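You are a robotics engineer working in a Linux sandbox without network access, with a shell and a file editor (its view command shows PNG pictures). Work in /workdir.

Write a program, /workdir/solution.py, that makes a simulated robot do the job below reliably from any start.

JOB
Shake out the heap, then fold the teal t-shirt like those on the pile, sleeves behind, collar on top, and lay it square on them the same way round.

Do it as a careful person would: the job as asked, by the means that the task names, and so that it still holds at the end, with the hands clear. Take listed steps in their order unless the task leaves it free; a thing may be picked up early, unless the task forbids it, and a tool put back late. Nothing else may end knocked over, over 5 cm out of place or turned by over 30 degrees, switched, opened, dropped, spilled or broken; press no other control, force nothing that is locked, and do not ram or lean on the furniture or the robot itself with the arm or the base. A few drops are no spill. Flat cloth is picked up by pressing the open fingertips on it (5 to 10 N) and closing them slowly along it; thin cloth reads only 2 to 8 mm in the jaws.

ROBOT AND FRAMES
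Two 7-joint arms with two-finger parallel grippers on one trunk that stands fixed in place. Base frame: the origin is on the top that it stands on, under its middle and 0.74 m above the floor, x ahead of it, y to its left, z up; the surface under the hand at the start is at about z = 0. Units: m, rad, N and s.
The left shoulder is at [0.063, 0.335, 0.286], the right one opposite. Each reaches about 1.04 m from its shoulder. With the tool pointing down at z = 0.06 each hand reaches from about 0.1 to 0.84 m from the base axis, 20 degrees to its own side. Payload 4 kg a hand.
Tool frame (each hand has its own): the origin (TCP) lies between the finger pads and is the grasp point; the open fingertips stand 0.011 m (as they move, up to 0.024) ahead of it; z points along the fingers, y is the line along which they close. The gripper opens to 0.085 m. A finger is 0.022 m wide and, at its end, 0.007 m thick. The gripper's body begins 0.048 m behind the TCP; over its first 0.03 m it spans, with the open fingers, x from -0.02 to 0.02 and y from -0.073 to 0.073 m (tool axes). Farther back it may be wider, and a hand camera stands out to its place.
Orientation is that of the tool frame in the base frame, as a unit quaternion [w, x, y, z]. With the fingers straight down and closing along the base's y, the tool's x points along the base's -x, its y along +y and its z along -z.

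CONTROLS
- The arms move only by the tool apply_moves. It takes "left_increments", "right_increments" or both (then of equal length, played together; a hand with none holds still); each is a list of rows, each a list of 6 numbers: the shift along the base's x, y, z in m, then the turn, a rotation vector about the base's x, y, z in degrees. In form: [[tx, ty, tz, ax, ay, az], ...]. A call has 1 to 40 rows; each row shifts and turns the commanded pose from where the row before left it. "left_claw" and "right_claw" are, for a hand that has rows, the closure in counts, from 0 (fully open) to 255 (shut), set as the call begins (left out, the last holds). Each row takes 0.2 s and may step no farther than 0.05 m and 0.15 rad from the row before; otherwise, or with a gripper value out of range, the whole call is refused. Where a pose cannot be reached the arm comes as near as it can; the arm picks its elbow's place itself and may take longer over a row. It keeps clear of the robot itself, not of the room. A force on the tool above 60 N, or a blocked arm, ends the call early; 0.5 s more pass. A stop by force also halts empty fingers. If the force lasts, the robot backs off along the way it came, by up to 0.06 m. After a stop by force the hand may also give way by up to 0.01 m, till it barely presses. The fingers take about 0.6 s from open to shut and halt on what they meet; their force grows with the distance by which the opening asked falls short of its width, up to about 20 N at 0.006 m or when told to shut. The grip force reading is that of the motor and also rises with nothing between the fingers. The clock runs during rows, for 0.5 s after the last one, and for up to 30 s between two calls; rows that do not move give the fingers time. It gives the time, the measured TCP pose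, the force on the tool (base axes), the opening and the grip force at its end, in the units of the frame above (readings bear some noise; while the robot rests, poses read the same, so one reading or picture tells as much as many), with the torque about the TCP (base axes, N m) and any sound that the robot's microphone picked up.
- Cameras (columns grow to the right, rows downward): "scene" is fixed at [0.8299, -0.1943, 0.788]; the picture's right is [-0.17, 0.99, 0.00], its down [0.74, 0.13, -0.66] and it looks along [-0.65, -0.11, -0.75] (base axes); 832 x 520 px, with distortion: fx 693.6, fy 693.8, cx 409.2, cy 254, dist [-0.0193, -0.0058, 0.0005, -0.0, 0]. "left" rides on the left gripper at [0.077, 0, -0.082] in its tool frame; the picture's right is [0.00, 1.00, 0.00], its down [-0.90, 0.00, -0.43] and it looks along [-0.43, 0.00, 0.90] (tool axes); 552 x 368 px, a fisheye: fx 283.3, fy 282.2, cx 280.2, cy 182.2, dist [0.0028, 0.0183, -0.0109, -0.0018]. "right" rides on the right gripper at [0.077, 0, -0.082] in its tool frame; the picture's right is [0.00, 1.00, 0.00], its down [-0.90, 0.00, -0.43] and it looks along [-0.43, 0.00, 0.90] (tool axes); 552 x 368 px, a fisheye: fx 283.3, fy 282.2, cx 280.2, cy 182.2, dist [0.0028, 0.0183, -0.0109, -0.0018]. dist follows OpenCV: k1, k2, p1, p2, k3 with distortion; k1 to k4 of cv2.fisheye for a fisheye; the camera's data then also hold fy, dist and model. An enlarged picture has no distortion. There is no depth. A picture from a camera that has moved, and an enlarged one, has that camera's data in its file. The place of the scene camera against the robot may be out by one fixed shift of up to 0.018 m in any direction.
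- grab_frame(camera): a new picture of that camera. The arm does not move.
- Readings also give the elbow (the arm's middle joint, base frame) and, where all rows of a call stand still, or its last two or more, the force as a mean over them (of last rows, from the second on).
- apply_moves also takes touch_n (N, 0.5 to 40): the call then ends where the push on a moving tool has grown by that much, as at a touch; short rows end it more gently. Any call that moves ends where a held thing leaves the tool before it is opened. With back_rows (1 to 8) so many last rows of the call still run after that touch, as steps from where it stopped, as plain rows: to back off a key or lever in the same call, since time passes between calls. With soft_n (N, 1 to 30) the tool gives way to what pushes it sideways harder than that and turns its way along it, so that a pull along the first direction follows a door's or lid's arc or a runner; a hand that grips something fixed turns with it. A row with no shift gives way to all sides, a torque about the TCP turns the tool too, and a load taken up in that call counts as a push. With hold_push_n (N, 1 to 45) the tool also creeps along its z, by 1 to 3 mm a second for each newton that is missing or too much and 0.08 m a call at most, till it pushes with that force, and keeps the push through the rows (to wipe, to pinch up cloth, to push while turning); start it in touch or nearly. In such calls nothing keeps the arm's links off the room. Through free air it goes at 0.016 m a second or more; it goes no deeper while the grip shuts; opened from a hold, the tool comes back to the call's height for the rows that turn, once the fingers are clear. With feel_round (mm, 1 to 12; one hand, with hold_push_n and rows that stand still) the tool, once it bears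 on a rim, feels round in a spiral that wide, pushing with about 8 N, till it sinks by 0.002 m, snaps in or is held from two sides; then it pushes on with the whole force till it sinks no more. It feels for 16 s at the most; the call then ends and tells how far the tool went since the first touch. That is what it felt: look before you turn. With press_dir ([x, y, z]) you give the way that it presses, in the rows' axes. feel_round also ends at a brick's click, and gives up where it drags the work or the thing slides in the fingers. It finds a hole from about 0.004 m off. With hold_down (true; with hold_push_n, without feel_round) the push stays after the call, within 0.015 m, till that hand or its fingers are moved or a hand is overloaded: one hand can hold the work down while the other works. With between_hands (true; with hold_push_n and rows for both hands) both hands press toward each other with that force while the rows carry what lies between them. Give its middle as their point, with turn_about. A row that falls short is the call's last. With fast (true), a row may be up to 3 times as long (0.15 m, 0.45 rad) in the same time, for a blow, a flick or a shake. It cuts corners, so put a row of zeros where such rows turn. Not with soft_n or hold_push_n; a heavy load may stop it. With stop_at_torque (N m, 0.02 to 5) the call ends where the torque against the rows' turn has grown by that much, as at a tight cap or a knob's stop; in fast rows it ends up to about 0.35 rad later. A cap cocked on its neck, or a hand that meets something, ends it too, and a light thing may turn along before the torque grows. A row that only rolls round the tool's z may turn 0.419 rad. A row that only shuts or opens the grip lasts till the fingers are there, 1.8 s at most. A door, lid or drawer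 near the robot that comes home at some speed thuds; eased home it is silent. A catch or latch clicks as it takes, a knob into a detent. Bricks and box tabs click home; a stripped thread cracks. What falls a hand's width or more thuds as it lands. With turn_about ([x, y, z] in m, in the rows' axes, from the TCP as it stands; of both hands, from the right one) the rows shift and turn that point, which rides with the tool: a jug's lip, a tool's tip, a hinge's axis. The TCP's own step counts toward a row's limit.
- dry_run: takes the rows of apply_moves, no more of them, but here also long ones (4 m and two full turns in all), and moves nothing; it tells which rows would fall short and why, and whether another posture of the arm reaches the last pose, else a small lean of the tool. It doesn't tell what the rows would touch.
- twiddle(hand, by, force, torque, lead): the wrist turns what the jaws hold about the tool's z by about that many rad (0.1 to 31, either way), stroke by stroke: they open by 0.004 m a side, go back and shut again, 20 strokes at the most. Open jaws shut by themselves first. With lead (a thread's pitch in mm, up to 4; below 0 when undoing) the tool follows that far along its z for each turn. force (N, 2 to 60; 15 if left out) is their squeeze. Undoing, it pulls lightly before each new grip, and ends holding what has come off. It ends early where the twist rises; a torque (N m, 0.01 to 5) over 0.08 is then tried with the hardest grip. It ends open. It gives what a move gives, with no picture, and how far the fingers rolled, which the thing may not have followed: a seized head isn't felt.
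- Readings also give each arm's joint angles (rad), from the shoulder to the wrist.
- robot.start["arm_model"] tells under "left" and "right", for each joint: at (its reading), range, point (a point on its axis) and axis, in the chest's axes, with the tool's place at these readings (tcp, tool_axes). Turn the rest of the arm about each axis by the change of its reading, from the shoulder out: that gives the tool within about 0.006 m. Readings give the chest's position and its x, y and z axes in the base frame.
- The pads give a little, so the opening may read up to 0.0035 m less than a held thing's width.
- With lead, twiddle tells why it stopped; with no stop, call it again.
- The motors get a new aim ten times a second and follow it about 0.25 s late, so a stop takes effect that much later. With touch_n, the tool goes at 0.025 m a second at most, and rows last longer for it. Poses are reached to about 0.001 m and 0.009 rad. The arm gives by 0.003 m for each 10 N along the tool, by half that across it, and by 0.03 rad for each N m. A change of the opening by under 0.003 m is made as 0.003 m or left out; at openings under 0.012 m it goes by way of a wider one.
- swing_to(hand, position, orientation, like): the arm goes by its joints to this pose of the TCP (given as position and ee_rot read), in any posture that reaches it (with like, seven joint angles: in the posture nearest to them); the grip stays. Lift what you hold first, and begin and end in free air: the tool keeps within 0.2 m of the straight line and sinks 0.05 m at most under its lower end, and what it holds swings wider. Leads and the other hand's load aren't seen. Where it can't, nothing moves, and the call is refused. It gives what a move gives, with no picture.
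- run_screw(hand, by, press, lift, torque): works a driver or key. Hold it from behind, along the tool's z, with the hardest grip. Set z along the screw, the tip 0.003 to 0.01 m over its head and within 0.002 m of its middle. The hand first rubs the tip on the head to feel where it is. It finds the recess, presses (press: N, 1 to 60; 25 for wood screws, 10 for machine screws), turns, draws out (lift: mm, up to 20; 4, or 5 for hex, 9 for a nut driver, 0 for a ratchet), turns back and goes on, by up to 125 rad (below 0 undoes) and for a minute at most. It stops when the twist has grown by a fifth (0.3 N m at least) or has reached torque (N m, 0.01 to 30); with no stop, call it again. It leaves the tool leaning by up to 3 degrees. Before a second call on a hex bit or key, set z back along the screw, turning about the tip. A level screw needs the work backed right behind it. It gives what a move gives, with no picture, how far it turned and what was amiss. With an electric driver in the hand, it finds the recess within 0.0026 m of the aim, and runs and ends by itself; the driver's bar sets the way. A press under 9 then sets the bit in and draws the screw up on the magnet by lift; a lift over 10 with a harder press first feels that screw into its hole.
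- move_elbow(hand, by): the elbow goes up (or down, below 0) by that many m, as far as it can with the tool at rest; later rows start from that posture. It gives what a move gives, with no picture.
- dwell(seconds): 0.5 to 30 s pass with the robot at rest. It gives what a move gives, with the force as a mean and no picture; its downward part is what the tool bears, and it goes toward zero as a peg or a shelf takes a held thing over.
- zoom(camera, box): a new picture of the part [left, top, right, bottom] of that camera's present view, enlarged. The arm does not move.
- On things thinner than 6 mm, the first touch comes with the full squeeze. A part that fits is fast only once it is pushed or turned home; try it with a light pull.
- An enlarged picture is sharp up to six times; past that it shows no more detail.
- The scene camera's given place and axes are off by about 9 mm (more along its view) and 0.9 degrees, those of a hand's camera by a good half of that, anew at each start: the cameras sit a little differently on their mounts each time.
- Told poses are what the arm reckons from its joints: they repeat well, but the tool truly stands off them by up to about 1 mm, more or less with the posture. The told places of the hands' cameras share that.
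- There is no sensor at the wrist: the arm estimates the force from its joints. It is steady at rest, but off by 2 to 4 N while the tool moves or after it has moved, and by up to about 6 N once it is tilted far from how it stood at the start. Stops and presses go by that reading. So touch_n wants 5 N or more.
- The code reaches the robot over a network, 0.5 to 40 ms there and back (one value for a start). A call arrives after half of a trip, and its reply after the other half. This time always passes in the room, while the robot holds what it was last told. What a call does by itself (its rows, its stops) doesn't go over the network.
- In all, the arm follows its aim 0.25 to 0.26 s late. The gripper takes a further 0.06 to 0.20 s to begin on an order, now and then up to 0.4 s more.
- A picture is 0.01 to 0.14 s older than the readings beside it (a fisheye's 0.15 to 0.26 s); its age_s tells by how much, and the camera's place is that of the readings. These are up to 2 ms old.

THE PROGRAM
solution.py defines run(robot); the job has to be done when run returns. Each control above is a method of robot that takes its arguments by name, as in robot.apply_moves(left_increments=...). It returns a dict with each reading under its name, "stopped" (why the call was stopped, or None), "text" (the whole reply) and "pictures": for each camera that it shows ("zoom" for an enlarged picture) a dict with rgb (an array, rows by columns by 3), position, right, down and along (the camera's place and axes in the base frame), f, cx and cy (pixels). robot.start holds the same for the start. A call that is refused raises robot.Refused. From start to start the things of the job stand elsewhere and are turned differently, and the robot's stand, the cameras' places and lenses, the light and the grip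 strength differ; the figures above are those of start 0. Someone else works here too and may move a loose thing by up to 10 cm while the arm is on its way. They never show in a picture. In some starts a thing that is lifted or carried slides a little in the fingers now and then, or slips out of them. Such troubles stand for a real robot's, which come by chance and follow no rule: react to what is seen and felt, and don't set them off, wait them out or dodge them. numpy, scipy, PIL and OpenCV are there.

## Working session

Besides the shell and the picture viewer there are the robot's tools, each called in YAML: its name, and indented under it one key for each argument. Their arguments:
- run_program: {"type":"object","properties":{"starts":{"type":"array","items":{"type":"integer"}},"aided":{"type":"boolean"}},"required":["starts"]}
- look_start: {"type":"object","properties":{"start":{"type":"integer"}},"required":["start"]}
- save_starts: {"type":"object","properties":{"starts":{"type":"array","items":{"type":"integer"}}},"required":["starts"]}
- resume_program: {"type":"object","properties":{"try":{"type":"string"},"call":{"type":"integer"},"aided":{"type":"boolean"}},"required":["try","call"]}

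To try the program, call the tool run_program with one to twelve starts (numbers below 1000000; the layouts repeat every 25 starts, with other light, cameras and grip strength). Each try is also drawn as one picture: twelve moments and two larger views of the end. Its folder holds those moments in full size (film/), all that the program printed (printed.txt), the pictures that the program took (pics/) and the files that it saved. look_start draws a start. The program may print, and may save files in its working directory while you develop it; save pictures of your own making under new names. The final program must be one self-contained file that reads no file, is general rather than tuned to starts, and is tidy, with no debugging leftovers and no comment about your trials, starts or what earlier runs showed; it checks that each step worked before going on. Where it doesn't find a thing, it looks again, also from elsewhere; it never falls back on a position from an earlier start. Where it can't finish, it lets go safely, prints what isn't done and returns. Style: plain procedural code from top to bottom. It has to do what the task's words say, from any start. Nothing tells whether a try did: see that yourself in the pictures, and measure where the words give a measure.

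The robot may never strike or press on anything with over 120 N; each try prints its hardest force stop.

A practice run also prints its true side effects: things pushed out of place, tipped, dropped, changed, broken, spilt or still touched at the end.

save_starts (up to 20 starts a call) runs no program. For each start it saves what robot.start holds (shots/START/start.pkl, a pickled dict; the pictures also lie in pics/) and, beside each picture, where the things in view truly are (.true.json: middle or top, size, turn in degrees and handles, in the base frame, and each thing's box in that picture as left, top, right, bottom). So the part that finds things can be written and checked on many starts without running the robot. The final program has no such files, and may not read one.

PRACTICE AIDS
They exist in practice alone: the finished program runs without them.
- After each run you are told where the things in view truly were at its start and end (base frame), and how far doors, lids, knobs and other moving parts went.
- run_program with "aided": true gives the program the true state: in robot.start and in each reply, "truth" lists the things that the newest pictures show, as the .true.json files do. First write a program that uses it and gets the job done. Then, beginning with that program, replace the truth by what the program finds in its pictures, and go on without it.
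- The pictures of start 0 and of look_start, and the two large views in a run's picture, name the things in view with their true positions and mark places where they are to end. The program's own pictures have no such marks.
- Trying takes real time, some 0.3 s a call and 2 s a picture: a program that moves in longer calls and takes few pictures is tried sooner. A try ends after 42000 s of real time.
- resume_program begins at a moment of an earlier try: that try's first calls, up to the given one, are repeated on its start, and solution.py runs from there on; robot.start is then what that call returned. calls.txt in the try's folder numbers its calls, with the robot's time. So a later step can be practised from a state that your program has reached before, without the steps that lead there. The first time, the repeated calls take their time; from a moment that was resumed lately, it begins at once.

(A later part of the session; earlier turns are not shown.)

View /workdir/pics/m.png

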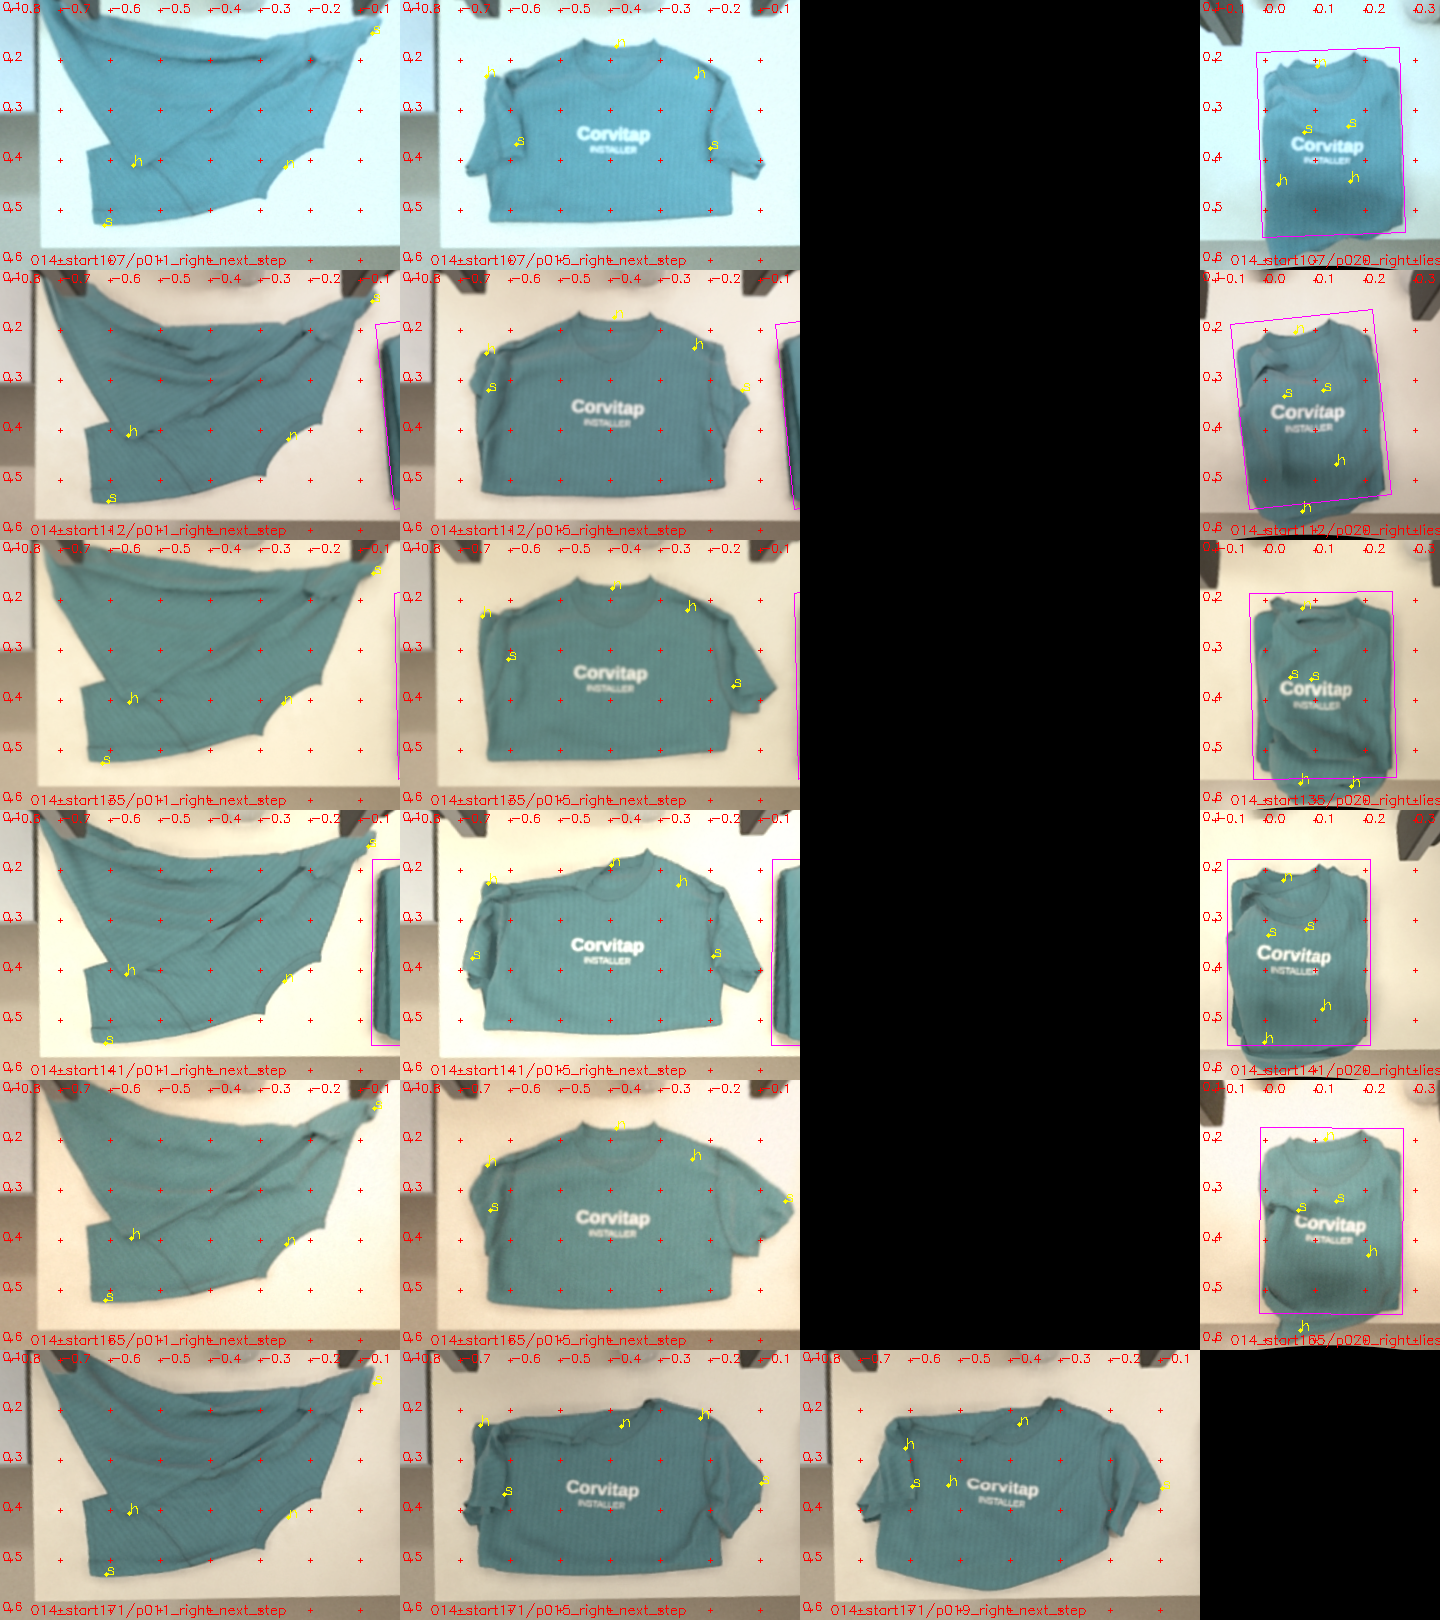

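```bash
cd /workdir; ls; ls src dev runs | head -150; wc -l src/*.py; cat src/build.sh
```

```text
dev
pics
runs
shots
solution.py
src
start0
dev:
e1.py
e2.py
e3.py
e4.py
e5.py
emu.py
fuzz.py
geo.py
ikfit.py
kin0.py
l0.py
l1.py
l2.py
lg.sh
lib0.py
m5.py
m6.py
mock.py
mont.py
off.py
plan1.py
rev.py
src_010
top.py

runs:
002_start1
004_start0
005_start0
005_start1
005_start4
006_start0
006_start1
006_start10
006_start4
006_start5
006_start7
006_start8
006_start9
007_start0
007_start1
007_start4
007_start5
008_start0
009_start5
010_start107
010_start108
010_start109
010_start112
010_start135
010_start136
010_start138
010_start141
010_start164
010_start165
010_start167
010_start171
011_start108
011_start109
012_start108
012_start109
013_start107
013_start108
013_start112
013_start135
013_start138
013_start141
013_start165
013_start171
014_start107
014_start112
014_start135
014_start141
014_start165
014_start171

src:
a_motion.py
b_see.py
build.sh
c_job.py
sol.py
wrap.py
x1.py
x2.py
  300 src/a_motion.py
  216 src/b_see.py
  286 src/c_job.py
  802 src/sol.py
   63 src/wrap.py
   30 src/x1.py
   25 src/x2.py
 1722 total
#!/bin/bash
cd /workdir/src; cat a_motion.py b_see.py c_job.py > sol.py
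if [ -n "$1" ]; then cat sol.py wrap.py $1 > ../solution.py; else cp sol.py ../solution.py; fi
```

```bash
cd /workdir; cat src/a_motion.py
```

```text
"""Shake out a heaped t-shirt, fold it like those on the pile and lay it square on them.

1. Find the pile, and use its print to true up the right hand's camera.
2. Lift the shirt by a tip, shake it, take its lowest corner too and draw it flat over the table's edge.
3. Lift it by the shoulders and lay it front up with its lower half tucked under.
4. Lift it along one side fold and lay it on the pile so that both sides and sleeves come under it.
Every step is checked in a picture or in the fingers, and is done again where it failed.
"""
from contextlib import suppress

import cv2
import numpy as np
from scipy.ndimage import gaussian_filter1d
from scipy.optimize import least_squares, minimize
from scipy.spatial.transform import Rotation

HANDS = ("left", "right")
OTHER = {"left": "right", "right": "left"}
SIDE = {"left": 1, "right": -1}
OPEN = 0.085            # full opening of the jaws
TIP = 0.024             # shut fingertips ahead of the TCP
STEPS = 30              # steps of the job, repeats included, before it is given up
BEHIND = 0.2            # how far the arms may stand out behind the trunk
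HELD = 0.0012           # smallest opening that means cloth in the jaws

# Balls (x, y, z in the tool frame, radius) that cover a hand, and the radii of those along the arm.
HAND_BALLS = np.array([[0, 0, 0, .02], [0, .04, -.06, .025], [0, -.04, -.06, .025], [0, 0, -.11, .045],
                       [0, 0, -.16, .047], [0, 0, -.21, .047], [0, 0, -.26, .05], [.077, 0, -.09, .025],
                       [.06, .025, -.15, .025], [.06, -.025, -.15, .025]])
RADII = np.r_[[0.05] * 3, [0.058] * 7, [0.052] * 5, HAND_BALLS[:, 3]]

# The plan view into which all pictures are redrawn: rows run along x, columns along y.
CELL = 0.002
PLAN = np.stack(np.meshgrid(np.arange(-0.1, 0.75, CELL), np.arange(-0.9, 0.7, CELL), indexing="ij"), -1)

# The cut of a t-shirt.
SHIRT_LENGTH = 0.630    # collar tips to hem
PRINT_DEPTH = 0.200     # collar tips to the middle of the chest print
SHOULDER = 0.148        # collar tip to the place where a shoulder is held
HALF_YOKE = np.array([[0.04, 0.014], [0.076, 0], [0.1, 0.017], [0.136, 0.032], [0.174, 0.047], [0.208, 0.062]])
EASE = 0.01             # a fresh, round fold comes out this much larger than a pressed one
SIDE_GAP = 0.04         # opening with which the side fold is pinched

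rig = {}                # the robot, its last reply, its commanded poses and what has been measured


# ---------------------------------------------------------------- geometry

def unit(v):
    return v / (np.linalg.norm(v, axis=-1, keepdims=True) + 1e-12)


def turn(vector):
    return Rotation.from_rotvec(vector).as_matrix()


def turn_between(before, after):
    return Rotation.from_matrix(after @ before.T).as_rotvec()


def bearing(v):
    return np.degrees(np.arctan2(v[1], v[0]))


def axes(yaw):
    """Rows: the level direction with this bearing, and the one to its left."""
    c, s = np.cos(np.radians(yaw)), np.sin(np.radians(yaw))
    return np.array([[c, s], [-s, c]])


def near_angle(angle, wanted, period=360):
    return angle - period * np.round((angle - wanted) / period)


def excess(v):
    return np.maximum(v, 0) ** 2


# ---------------------------------------------------------------- moving

def at(x, y, z, yaw, lean=0, firm=1):
    """A waypoint of the fingertips. yaw is the bearing of the hand's camera side, lean the wanted lean
    of the fingers toward it, firm how strongly they are kept upright in the direction they close in."""
    return np.array([x, y, z, yaw, np.radians(lean), 0, 1 / min(firm, 3), 1 / firm])


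def tool_axes(yaw, lean):
    """Tool orientations for yaws and leans (toward the camera side, and across it)."""
    c, s = np.cos(np.radians(yaw)), np.sin(np.radians(yaw))
    x, y = np.stack([c, s, 0 * c], -1), np.stack([s, -c, 0 * c], -1)
    tilt = lean[..., :1] * y - lean[..., 1:] * x
    return turn(tilt.reshape(-1, 3)).reshape(tilt.shape + (3,)) @ np.stack([x, y, np.cross(x, y)], -1)


def where(hand):
    """The commanded pose of a hand as a waypoint."""
    tcp, frame = rig["aim"][hand]
    normal = np.cross([0, 0, -1], frame[:, 2])
    tilt = unit(normal) * np.arctan2(np.linalg.norm(normal), -frame[2, 2])
    upright = turn(-tilt) @ frame
    return np.r_[tcp + TIP * frame[:, 2], bearing(upright[:, 0]), tilt @ upright[:, 1], -tilt @ upright[:, 0], 1, 1]


def outward(hand, point):
    """Bearing of a point from an arm's shoulder: the yaw at which its wrist is untwisted there."""
    return bearing(np.asarray(point)[:2] - rig["shoulder"][hand][:2])


def read_aims():
    for hand in HANDS:
        w, x, y, z = rig["reply"][hand + "_ee_rot"]
        rig["aim"][hand] = np.array(rig["reply"][hand + "_position"]), Rotation.from_quat([x, y, z, w]).as_matrix()


def arm_balls(hand, tips, frames):
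    """Centres of balls along an arm with its elbow up, and how far the poses strain its joints."""
    upper, fore, palm = rig["links"]
    shoulder = rig["shoulder"][hand]
    tcp = tips - TIP * frames[..., 2]
    wrist = tcp - palm * frames[..., 2]
    line = unit(wrist - shoulder)
    reach = np.linalg.norm(wrist - shoulder, axis=-1)
    cos = np.clip((upper ** 2 + reach ** 2 - fore ** 2) / (2 * upper * reach), -1, 0.999)[..., None]
    elbow = shoulder + upper * (cos * line + np.sqrt(1 - cos ** 2) * unit([0, 0, 1] - line * line[..., 2:]))
    bend = np.arccos(np.clip((unit(wrist - elbow) * frames[..., 2]).sum(-1), -1, 1))
    strain = (excess(reach - (upper + fore - 0.02)) + excess(0.265 - reach) + 0.05 * excess(bend - 1.9)
              + 0.2 * excess(0.13 - reach * np.hypot(line[..., 0], line[..., 1])))
    foot = shoulder * [1, 1, 0] + np.outer([0.04, 0.12, 0.2], [0, 0, 1])
    balls = [np.broadcast_to(foot, wrist.shape[:-1] + (3, 3)),
             shoulder + np.linspace(0, 1, 7)[:, None] * (elbow - shoulder)[..., None, :],
             elbow[..., None, :] + np.linspace(0.2, 1, 5)[:, None] * (wrist - elbow)[..., None, :],
             tcp[..., None, :] + HAND_BALLS[:, :3] @ np.swapaxes(frames, -1, -2)]
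    return np.concatenate(balls, -2), strain


def crowding(path, leans):
    """For each step of a path: squared lack of reach, and of room between the arms, to the mast and behind."""
    balls, total = [], 0
    for i, hand in enumerate(HANDS):
        p, strain = arm_balls(hand, path[:, i, :3], tool_axes(path[:, i, 3], leans[..., i, :]))
        own = np.linalg.norm(p[..., 15:, None, :] - p[..., None, :7, :], axis=-1) - RADII[15:, None] - RADII[:7]
        total = total + strain + excess(0.02 - own).sum((-1, -2))
        total = total + excess(RADII + 0.075 - np.hypot(p[..., 0] + 0.01, p[..., 1])).sum(-1)
        total = total + excess(RADII - BEHIND - p[..., 0]).sum(-1)
        balls.append(p)
    room = np.linalg.norm(balls[0][..., :, None, :] - balls[1][..., None, :, :], axis=-1) - RADII[:, None] - RADII
    return total + excess(0.035 - room).sum((-1, -2))


def plan(ways):
    """Tool poses along the waypoints, with the hands leant just enough to reach and to clear each other."""
    count = max(len(way) for way in ways.values())
    corners = []
    for hand in HANDS:
        way = [where(hand)] + list(ways.get(hand, []))
        way = np.array(way + way[-1:] * (count + 1 - len(way)))
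        way[0, 6:] = np.maximum(way[1, 6:], 0.2)
        way[:, 3] = [near_angle(point[3], outward(hand, point)) for point in way]
        corners.append(way)
    corners = np.stack(corners, 1)
    path = []
    for a, b in zip(corners, corners[1:]):
        steps = int(max(np.linalg.norm((b - a)[:, :3], axis=1).max() / 0.12, np.abs(b - a)[:, 3].max() / 60)) + 1
        path += [a + (b - a) * (k + 1) / steps for k in range(steps)]
    path = np.array(path)
    first = corners[0, :, 4:6]
    moving = np.array([[hand in ways] for hand in HANDS])
    probes = np.vstack([np.zeros(4), 1e-4 * np.eye(4)]).reshape(5, 1, 2, 2)

    def cost(flat):
        leans = flat.reshape(-1, 2, 2)
        crowd = 2000 * crowding(path, leans + probes)
        change = np.diff(np.concatenate([first[None], leans]), axis=0)
        off = leans - path[..., 4:6]
        slope = ((crowd[1:] - crowd[0]).T / 1e-4).reshape(-1, 2, 2) + 2 * off / path[..., 6:] + 4 * change
        slope[:-1] -= 4 * change[1:]
        return crowd[0].sum() + (off ** 2 / path[..., 6:]).sum() + 2 * (change ** 2).sum(), (slope * moving).ravel()

    guess = np.where(moving, (path[..., 4:6] + first) / 2, first)
    leans = minimize(cost, guess.ravel(), jac=True, method="L-BFGS-B", options={"maxiter": 80, "ftol": 1e-5}).x
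    leans = leans.reshape(-1, 2, 2)
    if crowding(path, leans).max() > 0.025 ** 2:
        raise RuntimeError("the arms have no room for a move")
    return {hand: [(tip - TIP * frame[:, 2], frame)
                   for tip, frame in zip(path[:, i, :3], tool_axes(path[:, i, 3], leans[:, i]))]
            for i, hand in enumerate(HANDS) if hand in ways}


def swing(hand, point):
    """Go to a waypoint by the joints, into the arm's plain posture: elbow up and nothing twisted."""
    frame = tool_axes(point[3], point[4:6])
    tcp = point[:3] - TIP * frame[:, 2]
    heading = outward(hand, tcp - rig["links"][2] * frame[:, 2])
    first, last = -SIDE[hand] * np.radians([heading, near_angle(point[3], heading) - heading])
    rig["reply"] = rig["robot"].swing_to(hand=hand, position=tcp.tolist(), like=[float(first), 0.3, 0, 1.4, 0, 1.2, float(last)],
                                         orientation=np.roll(Rotation.from_matrix(frame).as_quat(), 1).tolist())
    rig["aim"][hand] = tcp, frame
    if rig["reply"]["stopped"]:
        read_aims()
        raise RuntimeError(rig["reply"]["stopped"])


def untwist(hands, most):
    """Elbows wander as the hands move: bring back those whose upper arm is twisted by more than most."""
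    for hand in hands:
        if abs(rig["reply"][hand + "_joint angles"][2]) > most and where(hand)[2] > 0.12:
            with suppress(rig["robot"].Refused):
                swing(hand, where(hand))


def play(rows, gaps=None, fast=False):
    """Send rows to the robot; gives how many of them were reached."""
    claws = {hand + "_claw": int(round(255 * (1 - gap / OPEN))) for hand, gap in (gaps or {}).items()}
    count = len(next(iter(rows.values())))
    for i in range(0, count, 40):
        part = {hand + "_increments": np.array(own[i:i + 40], float).tolist() for hand, own in rows.items()}
        reply = rig["reply"] = rig["robot"].apply_moves(**part, **claws, fast=fast)
        short = [int(reply[key].split()[1].strip(",")) for key in reply if "out of reach" in key]
        if reply["stopped"] or short:
            read_aims()
            if reply["stopped"]:
                raise RuntimeError(reply["stopped"])
            return i + min(short) - 1
    return count


def follow(poses, speed, gaps=None, tries=3):
    """Move the tools through poses together, at an even speed with a soft start and end."""
    poses = {hand: [rig["aim"][hand]] + way for hand, way in poses.items()}
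    spin = min(max(3.5 * speed, 0.7), 1.8)
    spans = np.max([[max(np.linalg.norm(b[0] - a[0]) / speed, np.linalg.norm(turn_between(a[1], b[1])) / spin)
                     for a, b in zip(way, way[1:])] for way in poses.values()], axis=0) / 0.2 + 1e-6
    shares = np.ones(int(np.ceil(spans.sum())))
    if len(shares) > 3:
        shares = np.r_[0.5, shares[1:], 0.5]
    marks = np.interp(np.cumsum(shares) / shares.sum() * spans.sum(), np.r_[0, np.cumsum(spans)], range(len(spans) + 1))
    stations, rows = {}, {}
    for hand, way in poses.items():
        own = stations[hand] = way[:1]
        for mark in marks:
            i = min(int(mark), len(spans) - 1)
            a, b = way[i:i + 2]
            own.append((a[0] + (mark - i) * (b[0] - a[0]), turn((mark - i) * turn_between(a[1], b[1])) @ a[1]))
        rows[hand] = [np.r_[b[0] - a[0], np.degrees(turn_between(a[1], b[1]))] for a, b in zip(own, own[1:])]
    size = np.array(list(rows.values()))
    fast = np.linalg.norm(size[..., :3], axis=-1).max() > 0.0499 or np.linalg.norm(size[..., 3:], axis=-1).max() > 8.5
    reached = play(rows, gaps, bool(fast))
    if reached == len(marks):
        rig["aim"].update({hand: way[-1] for hand, way in poses.items()})
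    elif tries > 1:
        untwist(HANDS, 0)
        follow({hand: own[reached + 1:] for hand, own in stations.items()}, speed, gaps, tries - 1)
    else:
        raise RuntimeError("a hand fell short of its aim")


def move(ways, speed=0.45, gaps=None):
    if not all(holds(hand) for hand in HANDS):
        untwist(HANDS, 0.9)
    follow(plan(ways), speed, gaps)


def set_jaws(gaps):
    play({hand: [np.zeros(6)] for hand in gaps}, gaps)


def holds(hand):
    return HELD < rig["reply"][hand + "_finger_gap"] < 0.025


def pinch(spots, gap, height=0.0):
    """Press the open fingertips on the cloth at each hand's (x, y, yaw) and shut them along it."""
    def pressing(hand, opening):
        frame = rig["aim"][hand][1]
        ahead = TIP - 0.013 * (max(opening - 0.008, 0) / 0.077) ** 2
        tip = np.r_[spots[hand][:2], height - 0.001 + 0.011 * abs(frame[2, 0]) + opening / 2 * abs(frame[2, 1])]
        return [(tip - ahead * frame[:, 2], frame)]

    move({hand: [at(x, y, height + 0.13, yaw, firm=3)] for hand, (x, y, yaw) in spots.items()},
         gaps=dict.fromkeys(spots, gap))
    untwist(spots, 0.35)
    move({hand: [at(x, y, height + 0.06, yaw, firm=30), at(x, y, height + 0.012, yaw, firm=300)]
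          for hand, (x, y, yaw) in spots.items()}, 0.2)
    follow({hand: pressing(hand, gap) for hand in spots}, 0.045)
    follow({hand: pressing(hand, 0) for hand in spots}, 0.2, dict.fromkeys(spots, 0))
    set_jaws(dict.fromkeys(spots, 0))
    if not all(holds(hand) for hand in spots):
        let_go(spots)
        raise RuntimeError("the fingers shut on nothing")


def let_go(hands, gap=0.04):
    """Open the jaws and rise clear of the cloth."""
    set_jaws(dict.fromkeys(hands, gap))
    move({hand: [at(*where(hand)[:2], max(where(hand)[2], 0.15), where(hand)[3], firm=3)] for hand in hands}, 0.3)


def parked(hand):
    return at(0.44, 0.44, 0.3, 0) if hand == "left" else at(0.3, -0.72, 0.3, -90)
```

```bash
cd /workdir; cat src/b_see.py
```

```text
# ---------------------------------------------------------------- seeing

def pixels(picture, points, mount=np.zeros(6)):
    """Where points show in a hand's fisheye picture; mount is the camera's shift and turn on its mount."""
    frame = np.array([picture["right"], picture["down"], picture["along"]])
    local = ((points - np.array(picture["position"])) @ frame.T - mount[:3]) @ turn(mount[3:])
    radius = np.hypot(local[..., 0], local[..., 1]) + 1e-12
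    angle = np.arctan2(radius, local[..., 2])
    bent = angle * np.polyval(np.r_[picture["dist"][::-1], 1], np.minimum(angle, 1.2) ** 2)
    return local[..., :2] * (bent / radius)[..., None] * [picture["f"], picture["fy"]] + [picture["cx"], picture["cy"]]


def take_picture(hand):
    """A picture from a hand's camera, once the arm has come to rest."""
    rig["reply"] = rig["robot"].dwell(seconds=0.5)
    return dict(rig["robot"].grab_frame(camera=hand)["pictures"][hand], hand=hand)


def balanced(rgb):
    """The colours of a picture, scaled so that the bright table top is a neutral grey."""
    light = rgb.sum(-1)
    return (rgb * (200 / np.median(rgb[light >= np.percentile(light, 85)], axis=0))).astype(np.float32)


def plan_view(picture, height):
    """The picture redrawn as seen from straight above, true for things at this height."""
    points = np.dstack([PLAN, np.full(PLAN.shape[:2], height)])
    uv = pixels(picture, points, rig["mount"][picture["hand"]]).astype(np.float32)
    return cv2.remap(balanced(picture["rgb"]), uv[..., 0], uv[..., 1], cv2.INTER_LINEAR)


def disc(radius):
    return cv2.getStructuringElement(cv2.MORPH_ELLIPSE, (2 * round(radius / CELL) + 1,) * 2)


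def teal_patches(view, region=True):
    """Filled masks of the teal things in a plan view, largest first."""
    colour = cv2.GaussianBlur(view, (0, 0), 0.7)
    tint = (colour[..., 1:].min(-1) - colour[..., 0]) / (colour.sum(-1) + 30)
    teal = tint > 0.45 * np.median(np.r_[tint[tint > 0.07], 0.1])
    teal = cv2.morphologyEx((teal & region).astype(np.uint8), cv2.MORPH_OPEN, disc(CELL))
    rims = sorted(cv2.findContours(teal, cv2.RETR_EXTERNAL, cv2.CHAIN_APPROX_NONE)[0], key=cv2.contourArea)[::-1]
    return [cv2.drawContours(np.zeros_like(teal), [rim], 0, 1, -1) for rim in rims
            if cv2.contourArea(rim) * CELL ** 2 > 0.002]


def outline(patch):
    """The rim of a patch, anticlockwise, with one point a cell."""
    rim = max(cv2.findContours(patch, cv2.RETR_EXTERNAL, cv2.CHAIN_APPROX_NONE)[0], key=len)[:, 0]
    rim = gaussian_filter1d(PLAN[rim[:, 1], rim[:, 0]], 1.2, axis=0, mode="wrap")
    if cv2.contourArea(rim.astype(np.float32), True) < 0:
        rim = rim[::-1]
    run_of = np.r_[0, np.cumsum(np.linalg.norm(np.diff(rim, axis=0), axis=1))]
    return np.stack([np.interp(np.arange(0, run_of[-1], CELL), run_of, column) for column in rim.T], 1)


def find_print(view, patch):
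    """The white chest print on a patch as two points on its long axis, right one first, or None."""
    inside = cv2.erode(patch, disc(0.012)) > 0
    if not inside.any():
        return None
    red = view[..., 0]
    cloth, brightest = np.median(red[inside]), np.percentile(red[inside], 99.7)
    if brightest < 1.45 * cloth:
        return None
    white = np.clip((red - cloth) / (brightest - cloth) - 0.3, 0, 0.5) * inside
    count, labels = cv2.connectedComponents(cv2.dilate((white > 0.1).astype(np.uint8), disc(0.012)))
    for label in sorted(range(1, count), key=lambda k: -white[labels == k].sum())[:3]:
        points, weights = PLAN[labels == label], white[labels == label]
        middle = np.average(points, axis=0, weights=weights)
        spread, directions = np.linalg.eigh(np.cov(points.T, aweights=weights, bias=True))
        if 0.006 ** 2 < spread[0] < 0.024 ** 2 and 0.028 ** 2 < spread[1] < 0.055 ** 2:
            arm = directions[:, 1] * np.sqrt(spread[1]) * (1 if directions[1, 1] > 0 else -1)
            return np.array([middle - arm, middle + arm])
    return None


def find_pile(picture, height):
    """The teal oblong with a print on it: its middle, yaw (from collar to fold), length, width and print."""
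    view = plan_view(picture, height)
    for patch in teal_patches(view):
        rim, mark = outline(patch), find_print(view, patch)
        _, sides, angle = cv2.minAreaRect(rim.astype(np.float32))
        if mark is None or patch.sum() * CELL ** 2 < 0.8 * np.prod(sides) or not 0.2 < min(sides) <= max(sides) < 0.45:
            continue
        yaw = near_angle(angle, bearing(mark[1] - mark[0]) - 90, 90)
        along, across = axes(yaw) @ (rim - mark.mean(0)).T
        left, right = (np.median(across[(abs(along) < 0.12) & (across * side > 0)]) for side in (1, -1))
        collar, fold = along.min(), np.median(along[(abs(across) < 0.1) & (along > 0)])
        middle = mark.mean(0) + np.array([collar + fold, left + right]) / 2 @ axes(yaw)
        return {"middle": middle, "yaw": yaw, "length": fold - collar, "width": left - right, "top": height,
                "print": mark, "near": rim[:, 1].min()}
    return None


def true_up_camera(pictures, height):
    """Fit the right camera's seat to views of the pile's print from all round; gives the pile's height."""
    seen = []
    for picture in pictures:
        view = plan_view(picture, height)
        for patch in teal_patches(view):
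            mark = find_print(view, patch)
            if mark is not None and np.linalg.norm(mark - rig["pile"]["print"], axis=1).max() < 0.05:
                seen.append((picture, pixels(picture, np.c_[mark, [height] * 2])))
    if len(seen) < 4:
        return None

    def misfit(x):
        mark = np.c_[x[6:10].reshape(2, 2), [x[10]] * 2]
        off = np.array([pixels(picture, mark, x[:6]) - uv for picture, uv in seen])
        return np.r_[off.mean(1).ravel() / 0.4, (off[:, 1] - off[:, 0]).ravel() / 1.5, x[:3] / 0.004, x[3:6] / 0.008]

    fit = least_squares(misfit, np.r_[np.zeros(6), rig["pile"]["print"].ravel(), height], x_scale=0.01)
    if np.abs(fit.fun).max() > 5:
        return None
    rig["mount"]["right"] = fit.x[:6]
    return fit.x[10]


def find_table_edge(picture):
    """x of the table's far edge: where its bright top ends, beside the pile."""
    x, y = PLAN[:, 0, 0], PLAN[0, :, 1]
    red = plan_view(picture, 0)[:, (y < rig["pile"]["near"] - 0.03) & (y > -0.65), 0]
    light = np.percentile(red, 60, axis=1)
    in_view = np.roll(red.min(1) > 0, -5) & (x > rig["pile"]["middle"][0] + 0.05)
    return x[np.argmin(gaussian_filter1d(light, 1.5, order=1) * in_view)]


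def beside_pile():
    """Mask of the part of the plan view in which the shirt is worked on."""
    behind = PLAN[..., 0] < rig["pile"]["middle"][0] - rig["pile"]["length"] / 2 - 0.04
    return (PLAN[..., 1] > -0.85) & ((PLAN[..., 1] < rig["pile"]["near"] - 0.015) | behind)


def grip_on_tip(patch, tip):
    """(x, y, yaw) for pinching a tip of cloth: a little inside it, closing where the cloth is narrowest."""
    cloth = PLAN[patch > 0]
    spot = cloth[np.linalg.norm(cloth - tip, axis=1) < 0.042].mean(0)
    near = cloth[np.linalg.norm(cloth - spot, axis=1) < 0.06] - spot
    yaw = min(range(0, 180, 10), key=lambda a: np.exp(-(near @ axes(a)[0] / 0.02) ** 2).sum())
    return spot[0], spot[1], yaw


def find_tip(patch):
    """The point of a patch that stands out farthest from its middle, on the table and clear of the pile."""
    free = (PLAN[..., 0] < rig["edge"] - 0.015) & (PLAN[..., 1] < rig["pile"]["near"] - 0.04) & (PLAN[..., 1] > -0.73)
    for foot in (rig["shoulder"]["right"][:2], np.zeros(2)):
        free &= np.linalg.norm(PLAN - foot, axis=-1) > 0.17
    score = np.linalg.norm(PLAN - PLAN[patch > 0].mean(0), axis=-1) * patch * free
    return PLAN.reshape(-1, 2)[score.argmax()] if score.any() else None


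def find_yoke(rim, reach=5):
    """Indices of the two collar tips on an outline that shows the neck and both shoulders, or None.
    reach is how many points of HALF_YOKE beyond the neck have to match on each side."""
    count = len(rim)
    before, after = unit(rim - np.roll(rim, 7, 0)), unit(np.roll(rim, -7, 0) - rim)
    bend = np.arctan2(before[:, 0] * after[:, 1] - before[:, 1] * after[:, 0], (before * after).sum(1))
    tips = np.flatnonzero((bend > 0.5) & (bend >= np.max([np.roll(bend, k) for k in range(-6, 7)], axis=0)))
    half = HALF_YOKE[:reach + 1]
    shape = np.vstack([half[::-1] * [-1, 1], [[0, 0.019]], half]) @ [1, 1j]
    steps = np.round(np.array([0, 0.03, 0.07, 0.11, SHOULDER])[:reach] / CELL).astype(int)
    best, least = None, 0.0026 * reach
    for a in tips:
        for b in a + (tips - a) % count:
            if not 0.13 < (b - a) * CELL < 0.21:
                continue
            points = rim[np.r_[a - steps[::-1], a + (b - a) * np.arange(1, 4) // 4, b + steps] % count] @ [1, 1j]
            points, model = points - points.mean(), shape - shape.mean()
            points = points * np.exp(-1j * np.angle(points @ model.conj()))
            dip = (points[reach + 1] - (points[reach - 1] + points[reach + 3]) / 2).imag
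            misfit = np.sqrt(np.mean(np.abs(points - model) ** 2))
            if dip > 0.008 and misfit < least:
                best, least = (a, b), misfit
    return best


def find_shoulders(patch):
    """Each hand's (x, y, yaw) for pinching a shoulder, or None where they don't both lie free."""
    rim = outline(patch)
    yoke = find_yoke(rim)
    if yoke is None:
        return None
    spots = []
    for i in (yoke[0] - round(SHOULDER / CELL), yoke[1] + round(SHOULDER / CELL)):
        yaw = bearing(rim[(i + 12) % len(rim)] - rim[(i - 12) % len(rim)])
        spots.append(np.r_[rim[i % len(rim)] + 0.01 * axes(yaw)[1], yaw])
    right, left = sorted(spots, key=lambda spot: spot[1])
    if max(left[0], right[0]) > rig["edge"] - 0.02 or left[1] - right[1] < 0.05:
        return None
    return {hand: (x, y, near_angle(yaw, bearing(right - left), 180)) for hand, (x, y, yaw) in zip(HANDS, (left, right))}


def find_half_fold(view, patch):
    """A shirt lying front up with its lower half under it: middle of the fold, yaw toward it and length."""
    mark = find_print(view, patch)
    if mark is None:
        return None
    rim, chest = outline(patch), mark.mean(0)
    yaw = bearing(mark[1] - mark[0]) - 90
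    along, across = axes(yaw) @ (rim - chest).T
    on_fold = (along > 0) & (abs(across) < 0.15)
    slope, depth = np.polyfit(across[on_fold], along[on_fold], 1)
    bow = np.abs(along[on_fold] - depth - slope * across[on_fold]).max()
    if abs(yaw) > 20 or bow > 0.015 or min(across.max(), -across.min()) < 0.19:
        return None
    yaw -= np.degrees(np.arctan(slope)) / 2
    collar = np.array([-PRINT_DEPTH, 0])
    yoke = find_yoke(rim, 2)
    if yoke is not None:
        seen = axes(yaw) @ (rim[np.array(yoke) % len(rim)].mean(0) - chest)
        collar = seen if np.linalg.norm(seen - collar) < 0.025 else collar
    return {"fold": chest + np.array([depth, collar[1] / 2]) @ axes(yaw), "yaw": yaw, "length": depth - collar[0],
            "skew": slope}
```

```bash
cd /workdir; cat src/c_job.py
```

```text
# ---------------------------------------------------------------- looking about

def look_down(y, height=0.46, x=0.355):
    """A picture from the right hand, high over the table at y, with the left arm out of the way."""
    move({"left": [parked("left") if y > -0.25 else at(0.38, 0.1, 0.3, -45)],
          "right": [at(x, y, height, 0, lean=130 * (0.45 - x), firm=3)]}, 0.5, dict.fromkeys(HANDS, OPEN))
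    return take_picture("right")


def measure_pile(height):
    """Measure the pile from straight above, looking along the table until it shows."""
    last = [rig["pile"]["middle"][1]] if "pile" in rig else []
    for y in last + [0.1, -0.15, -0.4, 0.25]:
        pile = find_pile(look_down(y, 0.42), height)
        if pile and abs(pile["middle"][1] - y) > 0.05:
            pile = find_pile(look_down(min(pile["middle"][1], 0.25), 0.42), height)
        if pile:
            rig["pile"] = pile
            return
    raise RuntimeError("no pile of folded shirts is in sight")


def survey():
    """Find the pile and its height, true up the right camera, and find the table's edge."""
    swing("left", parked("left"))
    swing("right", at(0.4, -0.2, 0.4, 0))
    for _ in range(3):
        measure_pile(0.04)
        pictures = [take_picture("right")]
        for yaw, lean, back, z in ((-30, 0, -0.03, 0.16), (60, 45, 0.16, 0.2), (150, 15, 0.0, 0.38)):
            move({"right": [at(*(rig["pile"]["print"].mean(0) - back * axes(yaw)[0]), z, yaw, lean, 3)]})
            pictures.append(take_picture("right"))
        pictures.append(look_down(-0.32))
        height = true_up_camera(pictures, 0.04)
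        pile = height and find_pile(pictures[0], height)
        if pile:
            rig["pile"] = pile
            rig["edge"] = find_table_edge(pictures[-1])
            return
    raise RuntimeError("the views of the pile don't agree")


def see_shirt(picture):
    """Plan view and patch of the shirt beside the pile; the patch is None where there is none."""
    pile = find_pile(picture, rig["pile"]["top"])
    if pile:
        shift = (pile["print"] - rig["pile"]["print"]).mean(0)
        if 0.015 < np.linalg.norm(shift) < 0.15:
            rig["pile"].update(middle=rig["pile"]["middle"] + shift, near=rig["pile"]["near"] + shift[1],
                               print=pile["print"])
    view = plan_view(picture, 0.004)
    patches = teal_patches(view, beside_pile())
    return view, patches[0] if patches else None


def see_heap():
    """The same for the heap, seen from right over it so that its height doesn't shift its outline."""
    over = np.array([0.355, -0.32])
    for _ in range(2):
        view, patch = see_shirt(look_down(over[1], x=over[0]))
        off = 0 if patch is None else PLAN[patch > 0].mean(0) - over
        if np.linalg.norm(off) < 0.05:
            break
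        over = np.clip(over + 0.85 * off, [0.28, -0.6], [0.46, 0])
    return view, patch


# ---------------------------------------------------------------- shaking out

def pick_up(hand, x, y, yaw, height=0.0):
    """Take the shirt with one hand, with the other out of the way."""
    yaw = near_angle(yaw, outward(hand, (x, y)), 180)
    move({hand: [at(x, y, 0.25, yaw)], OTHER[hand]: [parked(OTHER[hand])]}, 0.5)
    pinch({hand: (x, y, yaw)}, 0.075, height + 0.002)


def shake(hand):
    """Lift the shirt clear of the table with the hand that holds it, and shake it till it hangs out."""
    x, y, z, yaw = where(hand)[:4]
    top = (0.38, -0.25) if hand == "left" else (0.53, -0.18)
    halfway = max((x + top[0]) / 2, top[0] - 0.1), (y + top[1]) / 2
    move({hand: [at(x, y, max(z, 0.2), yaw), at(*halfway, max(z, 0.55), outward(hand, halfway)),
                 at(*top, 0.88, outward(hand, top), 70)], OTHER[hand]: [parked(OTHER[hand])]}, 0.35)
    jerk = np.array([0, 0, 0.1, 0, 0, 0])
    play({hand: [-jerk, 0 * jerk, jerk, 0 * jerk] * 3}, fast=True)


def take_lowest_corner(hand):
    """Trail the hanging shirt on the table and pinch its end with the other hand; gives the free span."""
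    other, side = OTHER[hand], SIDE[hand]
    if hand == "left":
        landing, y, lean = (0.33, -0.47), min(rig["pile"]["near"] - 0.03, -0.06), 40
    else:
        landing, y, lean = (0.47, -0.18), -0.56, 15
    watching = at(0.38, y - side * 0.47, 0.28, -side * 90, lean=-20)
    move({hand: [at(*landing, 0.8, outward(hand, landing), lean + 35)]}, 0.3)
    for z in (0.6, 0.45, 0.3):
        yaw = outward(hand, (0.38, y))
        move({hand: [at(*np.add(landing, (0.38, y)) / 2, z + 0.02, yaw, lean), at(0.38, y, z, yaw, lean)],
              other: [parked(other), watching]}, 0.24, {other: OPEN})
        patches = teal_patches(plan_view(take_picture(other), 0.008), beside_pile())
        if not patches:
            continue
        rim = outline(patches[0])
        tip = rim[np.argmin(side * rim[:, 1])]
        trail = side * (y - tip[1])
        if trail > 0.11:
            spot_x, spot_y, yaw = grip_on_tip(patches[0], tip)
            pinch({other: (spot_x, spot_y, np.clip(near_angle(yaw, -90, 180), -130, -50))}, 0.065, 0.001)
            return min(z + trail - 0.08, 0.72)
    raise RuntimeError("no end of the shirt trails on the table")


def spread(span):
    """Stretch the shirt between the hands, lower it beyond the table's edge and draw it in flat."""
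    edge = rig["edge"]
    left = min(rig["pile"]["near"] - 0.04, -0.1, span / 2 - 0.42)
    right = max(left - span, -0.82)
    path = [(edge - 0.07, 0.55), (edge + 0.11, 0.5), (edge + 0.11, 0.23), (edge - 0.07, 0.08)]
    ways = {}
    for hand, y, end in (("left", left, (0.14, left)), ("right", right, (0.05 + max(right + 0.72, 0), max(right, -0.735)))):
        now = where(hand)
        first = at(0.43, (now[1] + y) / 2, max(now[2], 0.3), -80)
        ways[hand] = [first] + [at(x, y, z, -85) for x, z in path] + [at(end[0] + 0.03, y, 0.06, -85), at(*end, 0.02, -85)]
    move({hand: way[:3] for hand, way in ways.items()}, 0.3)
    move({hand: way[3:] for hand, way in ways.items()}, 0.245)
    let_go(HANDS, 0.05)


def shake_out(hand):
    shake(hand)
    spread(take_lowest_corner(hand))


# ---------------------------------------------------------------- folding

def fold_in_half(shoulders, length):
    """Hang the shirt by its shoulders, lay its lower half down going out and the rest on it coming back.
    Gives the spots at which the shoulders then lie."""
    pinch(shoulders, 0.04)
    span = np.clip(np.linalg.norm(np.subtract(shoulders["left"], shoulders["right"])[:2]), 0.38, 0.42)
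    middle = np.clip(rig["pile"]["near"] - 0.33, -0.47, -0.39)
    fold = rig["edge"] - 0.028
    upper = length - 0.059
    lower = SHIRT_LENGTH - length
    y = {hand: middle + SIDE[hand] * span / 2 for hand in HANDS}

    def both(*path):
        return {hand: [at(x, y[hand], z, -90, firm=firm) for x, z, firm in path] for hand in HANDS}

    ways = both((0.3, 0.6, 1), (fold - lower, 0.63, 1))
    move({hand: [at(*spot[:2], 0.2, spot[2])] + ways[hand] for hand, spot in shoulders.items()}, 0.3)
    set_jaws(dict.fromkeys(HANDS, 0))
    move(both((fold + 0.03, upper + 0.03, 1)), 0.2)
    move(both((fold - upper + 0.06, 0.06, 3), (fold - upper - 0.006, 0.006, 30)), 0.2)
    spots = {hand: (*where(hand)[:2], -90) for hand in HANDS}
    let_go(HANDS, 0.035)
    return spots


def fold_onto_pile(half):
    """Lift the shirt along its left side fold, so that this side hangs behind it, and lay it on the pile:
    the right sleeve and side first, then the front over them."""
    pile = rig["pile"]
    side = (pile["width"] + EASE) / 2
    hem = SHIRT_LENGTH - half["length"]
    from_fold = {"left": -0.025, "right": 0.022 - min(hem, half["length"] - 0.035)}
    spots = {hand: (*(half["fold"] + np.array([from_fold[hand], side]) @ axes(half["yaw"])), half["yaw"])
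             for hand in HANDS}
    pinch(spots, SIDE_GAP, 0.002)
    fold = (pile["length"] + half["length"]) / 4

    def both(*path):
        return {hand: [at(*(pile["middle"] + np.array([fold + from_fold[hand], across]) @ axes(pile["yaw"])),
                          pile["top"] + z, pile["yaw"], firm=firm) for across, z, firm in path] for hand in HANDS}

    ways = both((0.185 - side, 2 * side + 0.21, 1))
    move({hand: [at(x, y - 0.05, 0.2, yaw), at(x, y, 0.52, yaw)] + ways[hand] for hand, (x, y, yaw) in spots.items()},
         0.24)
    set_jaws(dict.fromkeys(HANDS, 0))
    move(both((-side - 0.022, 2 * side - 0.004, 1)), 0.18)
    move(both((-side - 0.012, 2 * side - 0.03, 1), (side - 0.072, 0.06, 3), (side - 0.017, 0.014, 30)), 0.18)
    let_go(HANDS, 0.03)


def lies_square():
    """Whether the pile, with the shirt on it, has kept its outline and shows the print in its place."""
    pile = rig["pile"]
    now = find_pile(look_down(pile["middle"][1], 0.42), pile["top"] + 0.01)
    if now is None:
        return False
    shift = np.abs(axes(pile["yaw"]) @ (now["middle"] - pile["middle"]))
    overhang = shift + np.array([now["length"] - pile["length"], now["width"] - pile["width"]]) / 2
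    return overhang.max() < 0.02 and np.abs(now["print"] - pile["print"]).max() < 0.025


def take_off_pile(tries):
    """Pinch the shirt where it lies on the pile, at another place each time."""
    pile = rig["pile"]
    place = np.array([(-0.1, 0.08), (0, 0), (0.09, 0.07), (0, -0.08)][tries % 4])
    pick_up("left", *(pile["middle"] + place @ axes(pile["yaw"])), pile["yaw"], pile["top"])


# ---------------------------------------------------------------- the job

def next_step(job):
    """See how things stand and do the step that follows from it; gives True when the job is done."""
    holding = [hand for hand in HANDS if holds(hand)]
    spots, job["shoulders"] = job["shoulders"], None
    if holding:
        if rig["reply"][OTHER[holding[0]] + "_finger_gap"] < 0.025:
            let_go([OTHER[holding[0]]])
        shake_out(holding[0])
        job["shaken"] = True
        return False

    view, patch = see_shirt(look_down(-0.39, x=0.43)) if job["shaken"] else see_heap()
    if patch is None:
        job["searches"] += 1
        take_off_pile(job["searches"] - 1)
        return False

    length = rig["pile"]["length"] + EASE
    half = find_half_fold(view, patch) if job["shaken"] else None
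    if half and abs(half["length"] - length) < 0.011 + 0.002 * job["refolds"] and abs(half["skew"]) < 0.09:
        measure_pile(rig["pile"]["top"])
        fold_onto_pile(half)
        return lies_square()

    back_up = spots and find_print(view, patch) is None
    shoulders = find_shoulders(patch) if job["shaken"] and not back_up else None
    if half and spots:
        job["refolds"] += 1
        job["longer"] = np.clip(job["longer"] + 0.8 * (length - half["length"]), -0.04, 0.04)
        shoulders = spots
    if shoulders:
        job["shoulders"] = fold_in_half(shoulders, length + job["longer"])
        return False

    # A shirt that came down on its face is turned round by taking its left end with the right hand.
    tip = find_tip(patch * (PLAN[..., 1] > spots["left"][1] - 0.1) if back_up else patch)
    if tip is None:
        raise RuntimeError("no part of the shirt lies within reach")
    pick_up("left" if tip[1] > -0.36 and not back_up else "right", *grip_on_tip(patch, tip))
    return False


def stand_clear():
    """Put down on the table whatever is still held, and take both hands up and away."""
    holding = [hand for hand in HANDS if holds(hand)]
    if holding:
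        hand = holding[0]
        let_go([OTHER[hand]])
        yaw = outward(hand, (0.36, -0.3))
        move({hand: [at(0.36, -0.25, 0.8, yaw, 60), at(0.36, -0.3, 0.12, yaw)], OTHER[hand]: [parked(OTHER[hand])]}, 0.24)
    let_go(HANDS, OPEN)
    move({hand: [parked(hand)] for hand in HANDS})


def run(robot):
    model = robot.start["arm_model"]
    joints = {hand: np.array(model[hand]["point"]) + robot.start["chest position"] for hand in HANDS}
    chain = np.vstack([np.array(model["left"]["point"])[1::2], model["left"]["tcp"]])
    rig.clear()
    rig.update(robot=robot, reply=robot.start, aim={}, mount=dict.fromkeys(HANDS, np.zeros(6)),
               shoulder={hand: np.r_[joints[hand][0, :2], joints[hand][1, 2]] for hand in HANDS},
               links=np.linalg.norm(np.diff(chain, axis=0), axis=1))
    read_aims()
    job = {"shaken": False, "shoulders": None, "longer": 0.0, "refolds": 0, "searches": 0}
    done, failures = False, 0
    for _ in range(STEPS):
        try:
            if "edge" not in rig:
                survey()
            done, failures = next_step(job), 0
        except (RuntimeError, robot.Refused) as trouble:
            print("A step failed:", trouble)
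            failures += 1
        if done or failures > 5:
            break
    try:
        stand_clear()
    except (RuntimeError, robot.Refused) as trouble:
        print("The hands could not be taken away:", trouble)
    print("The shirt lies folded on the pile." if done else "Not done: the shirt does not lie neatly folded on the pile.")
```

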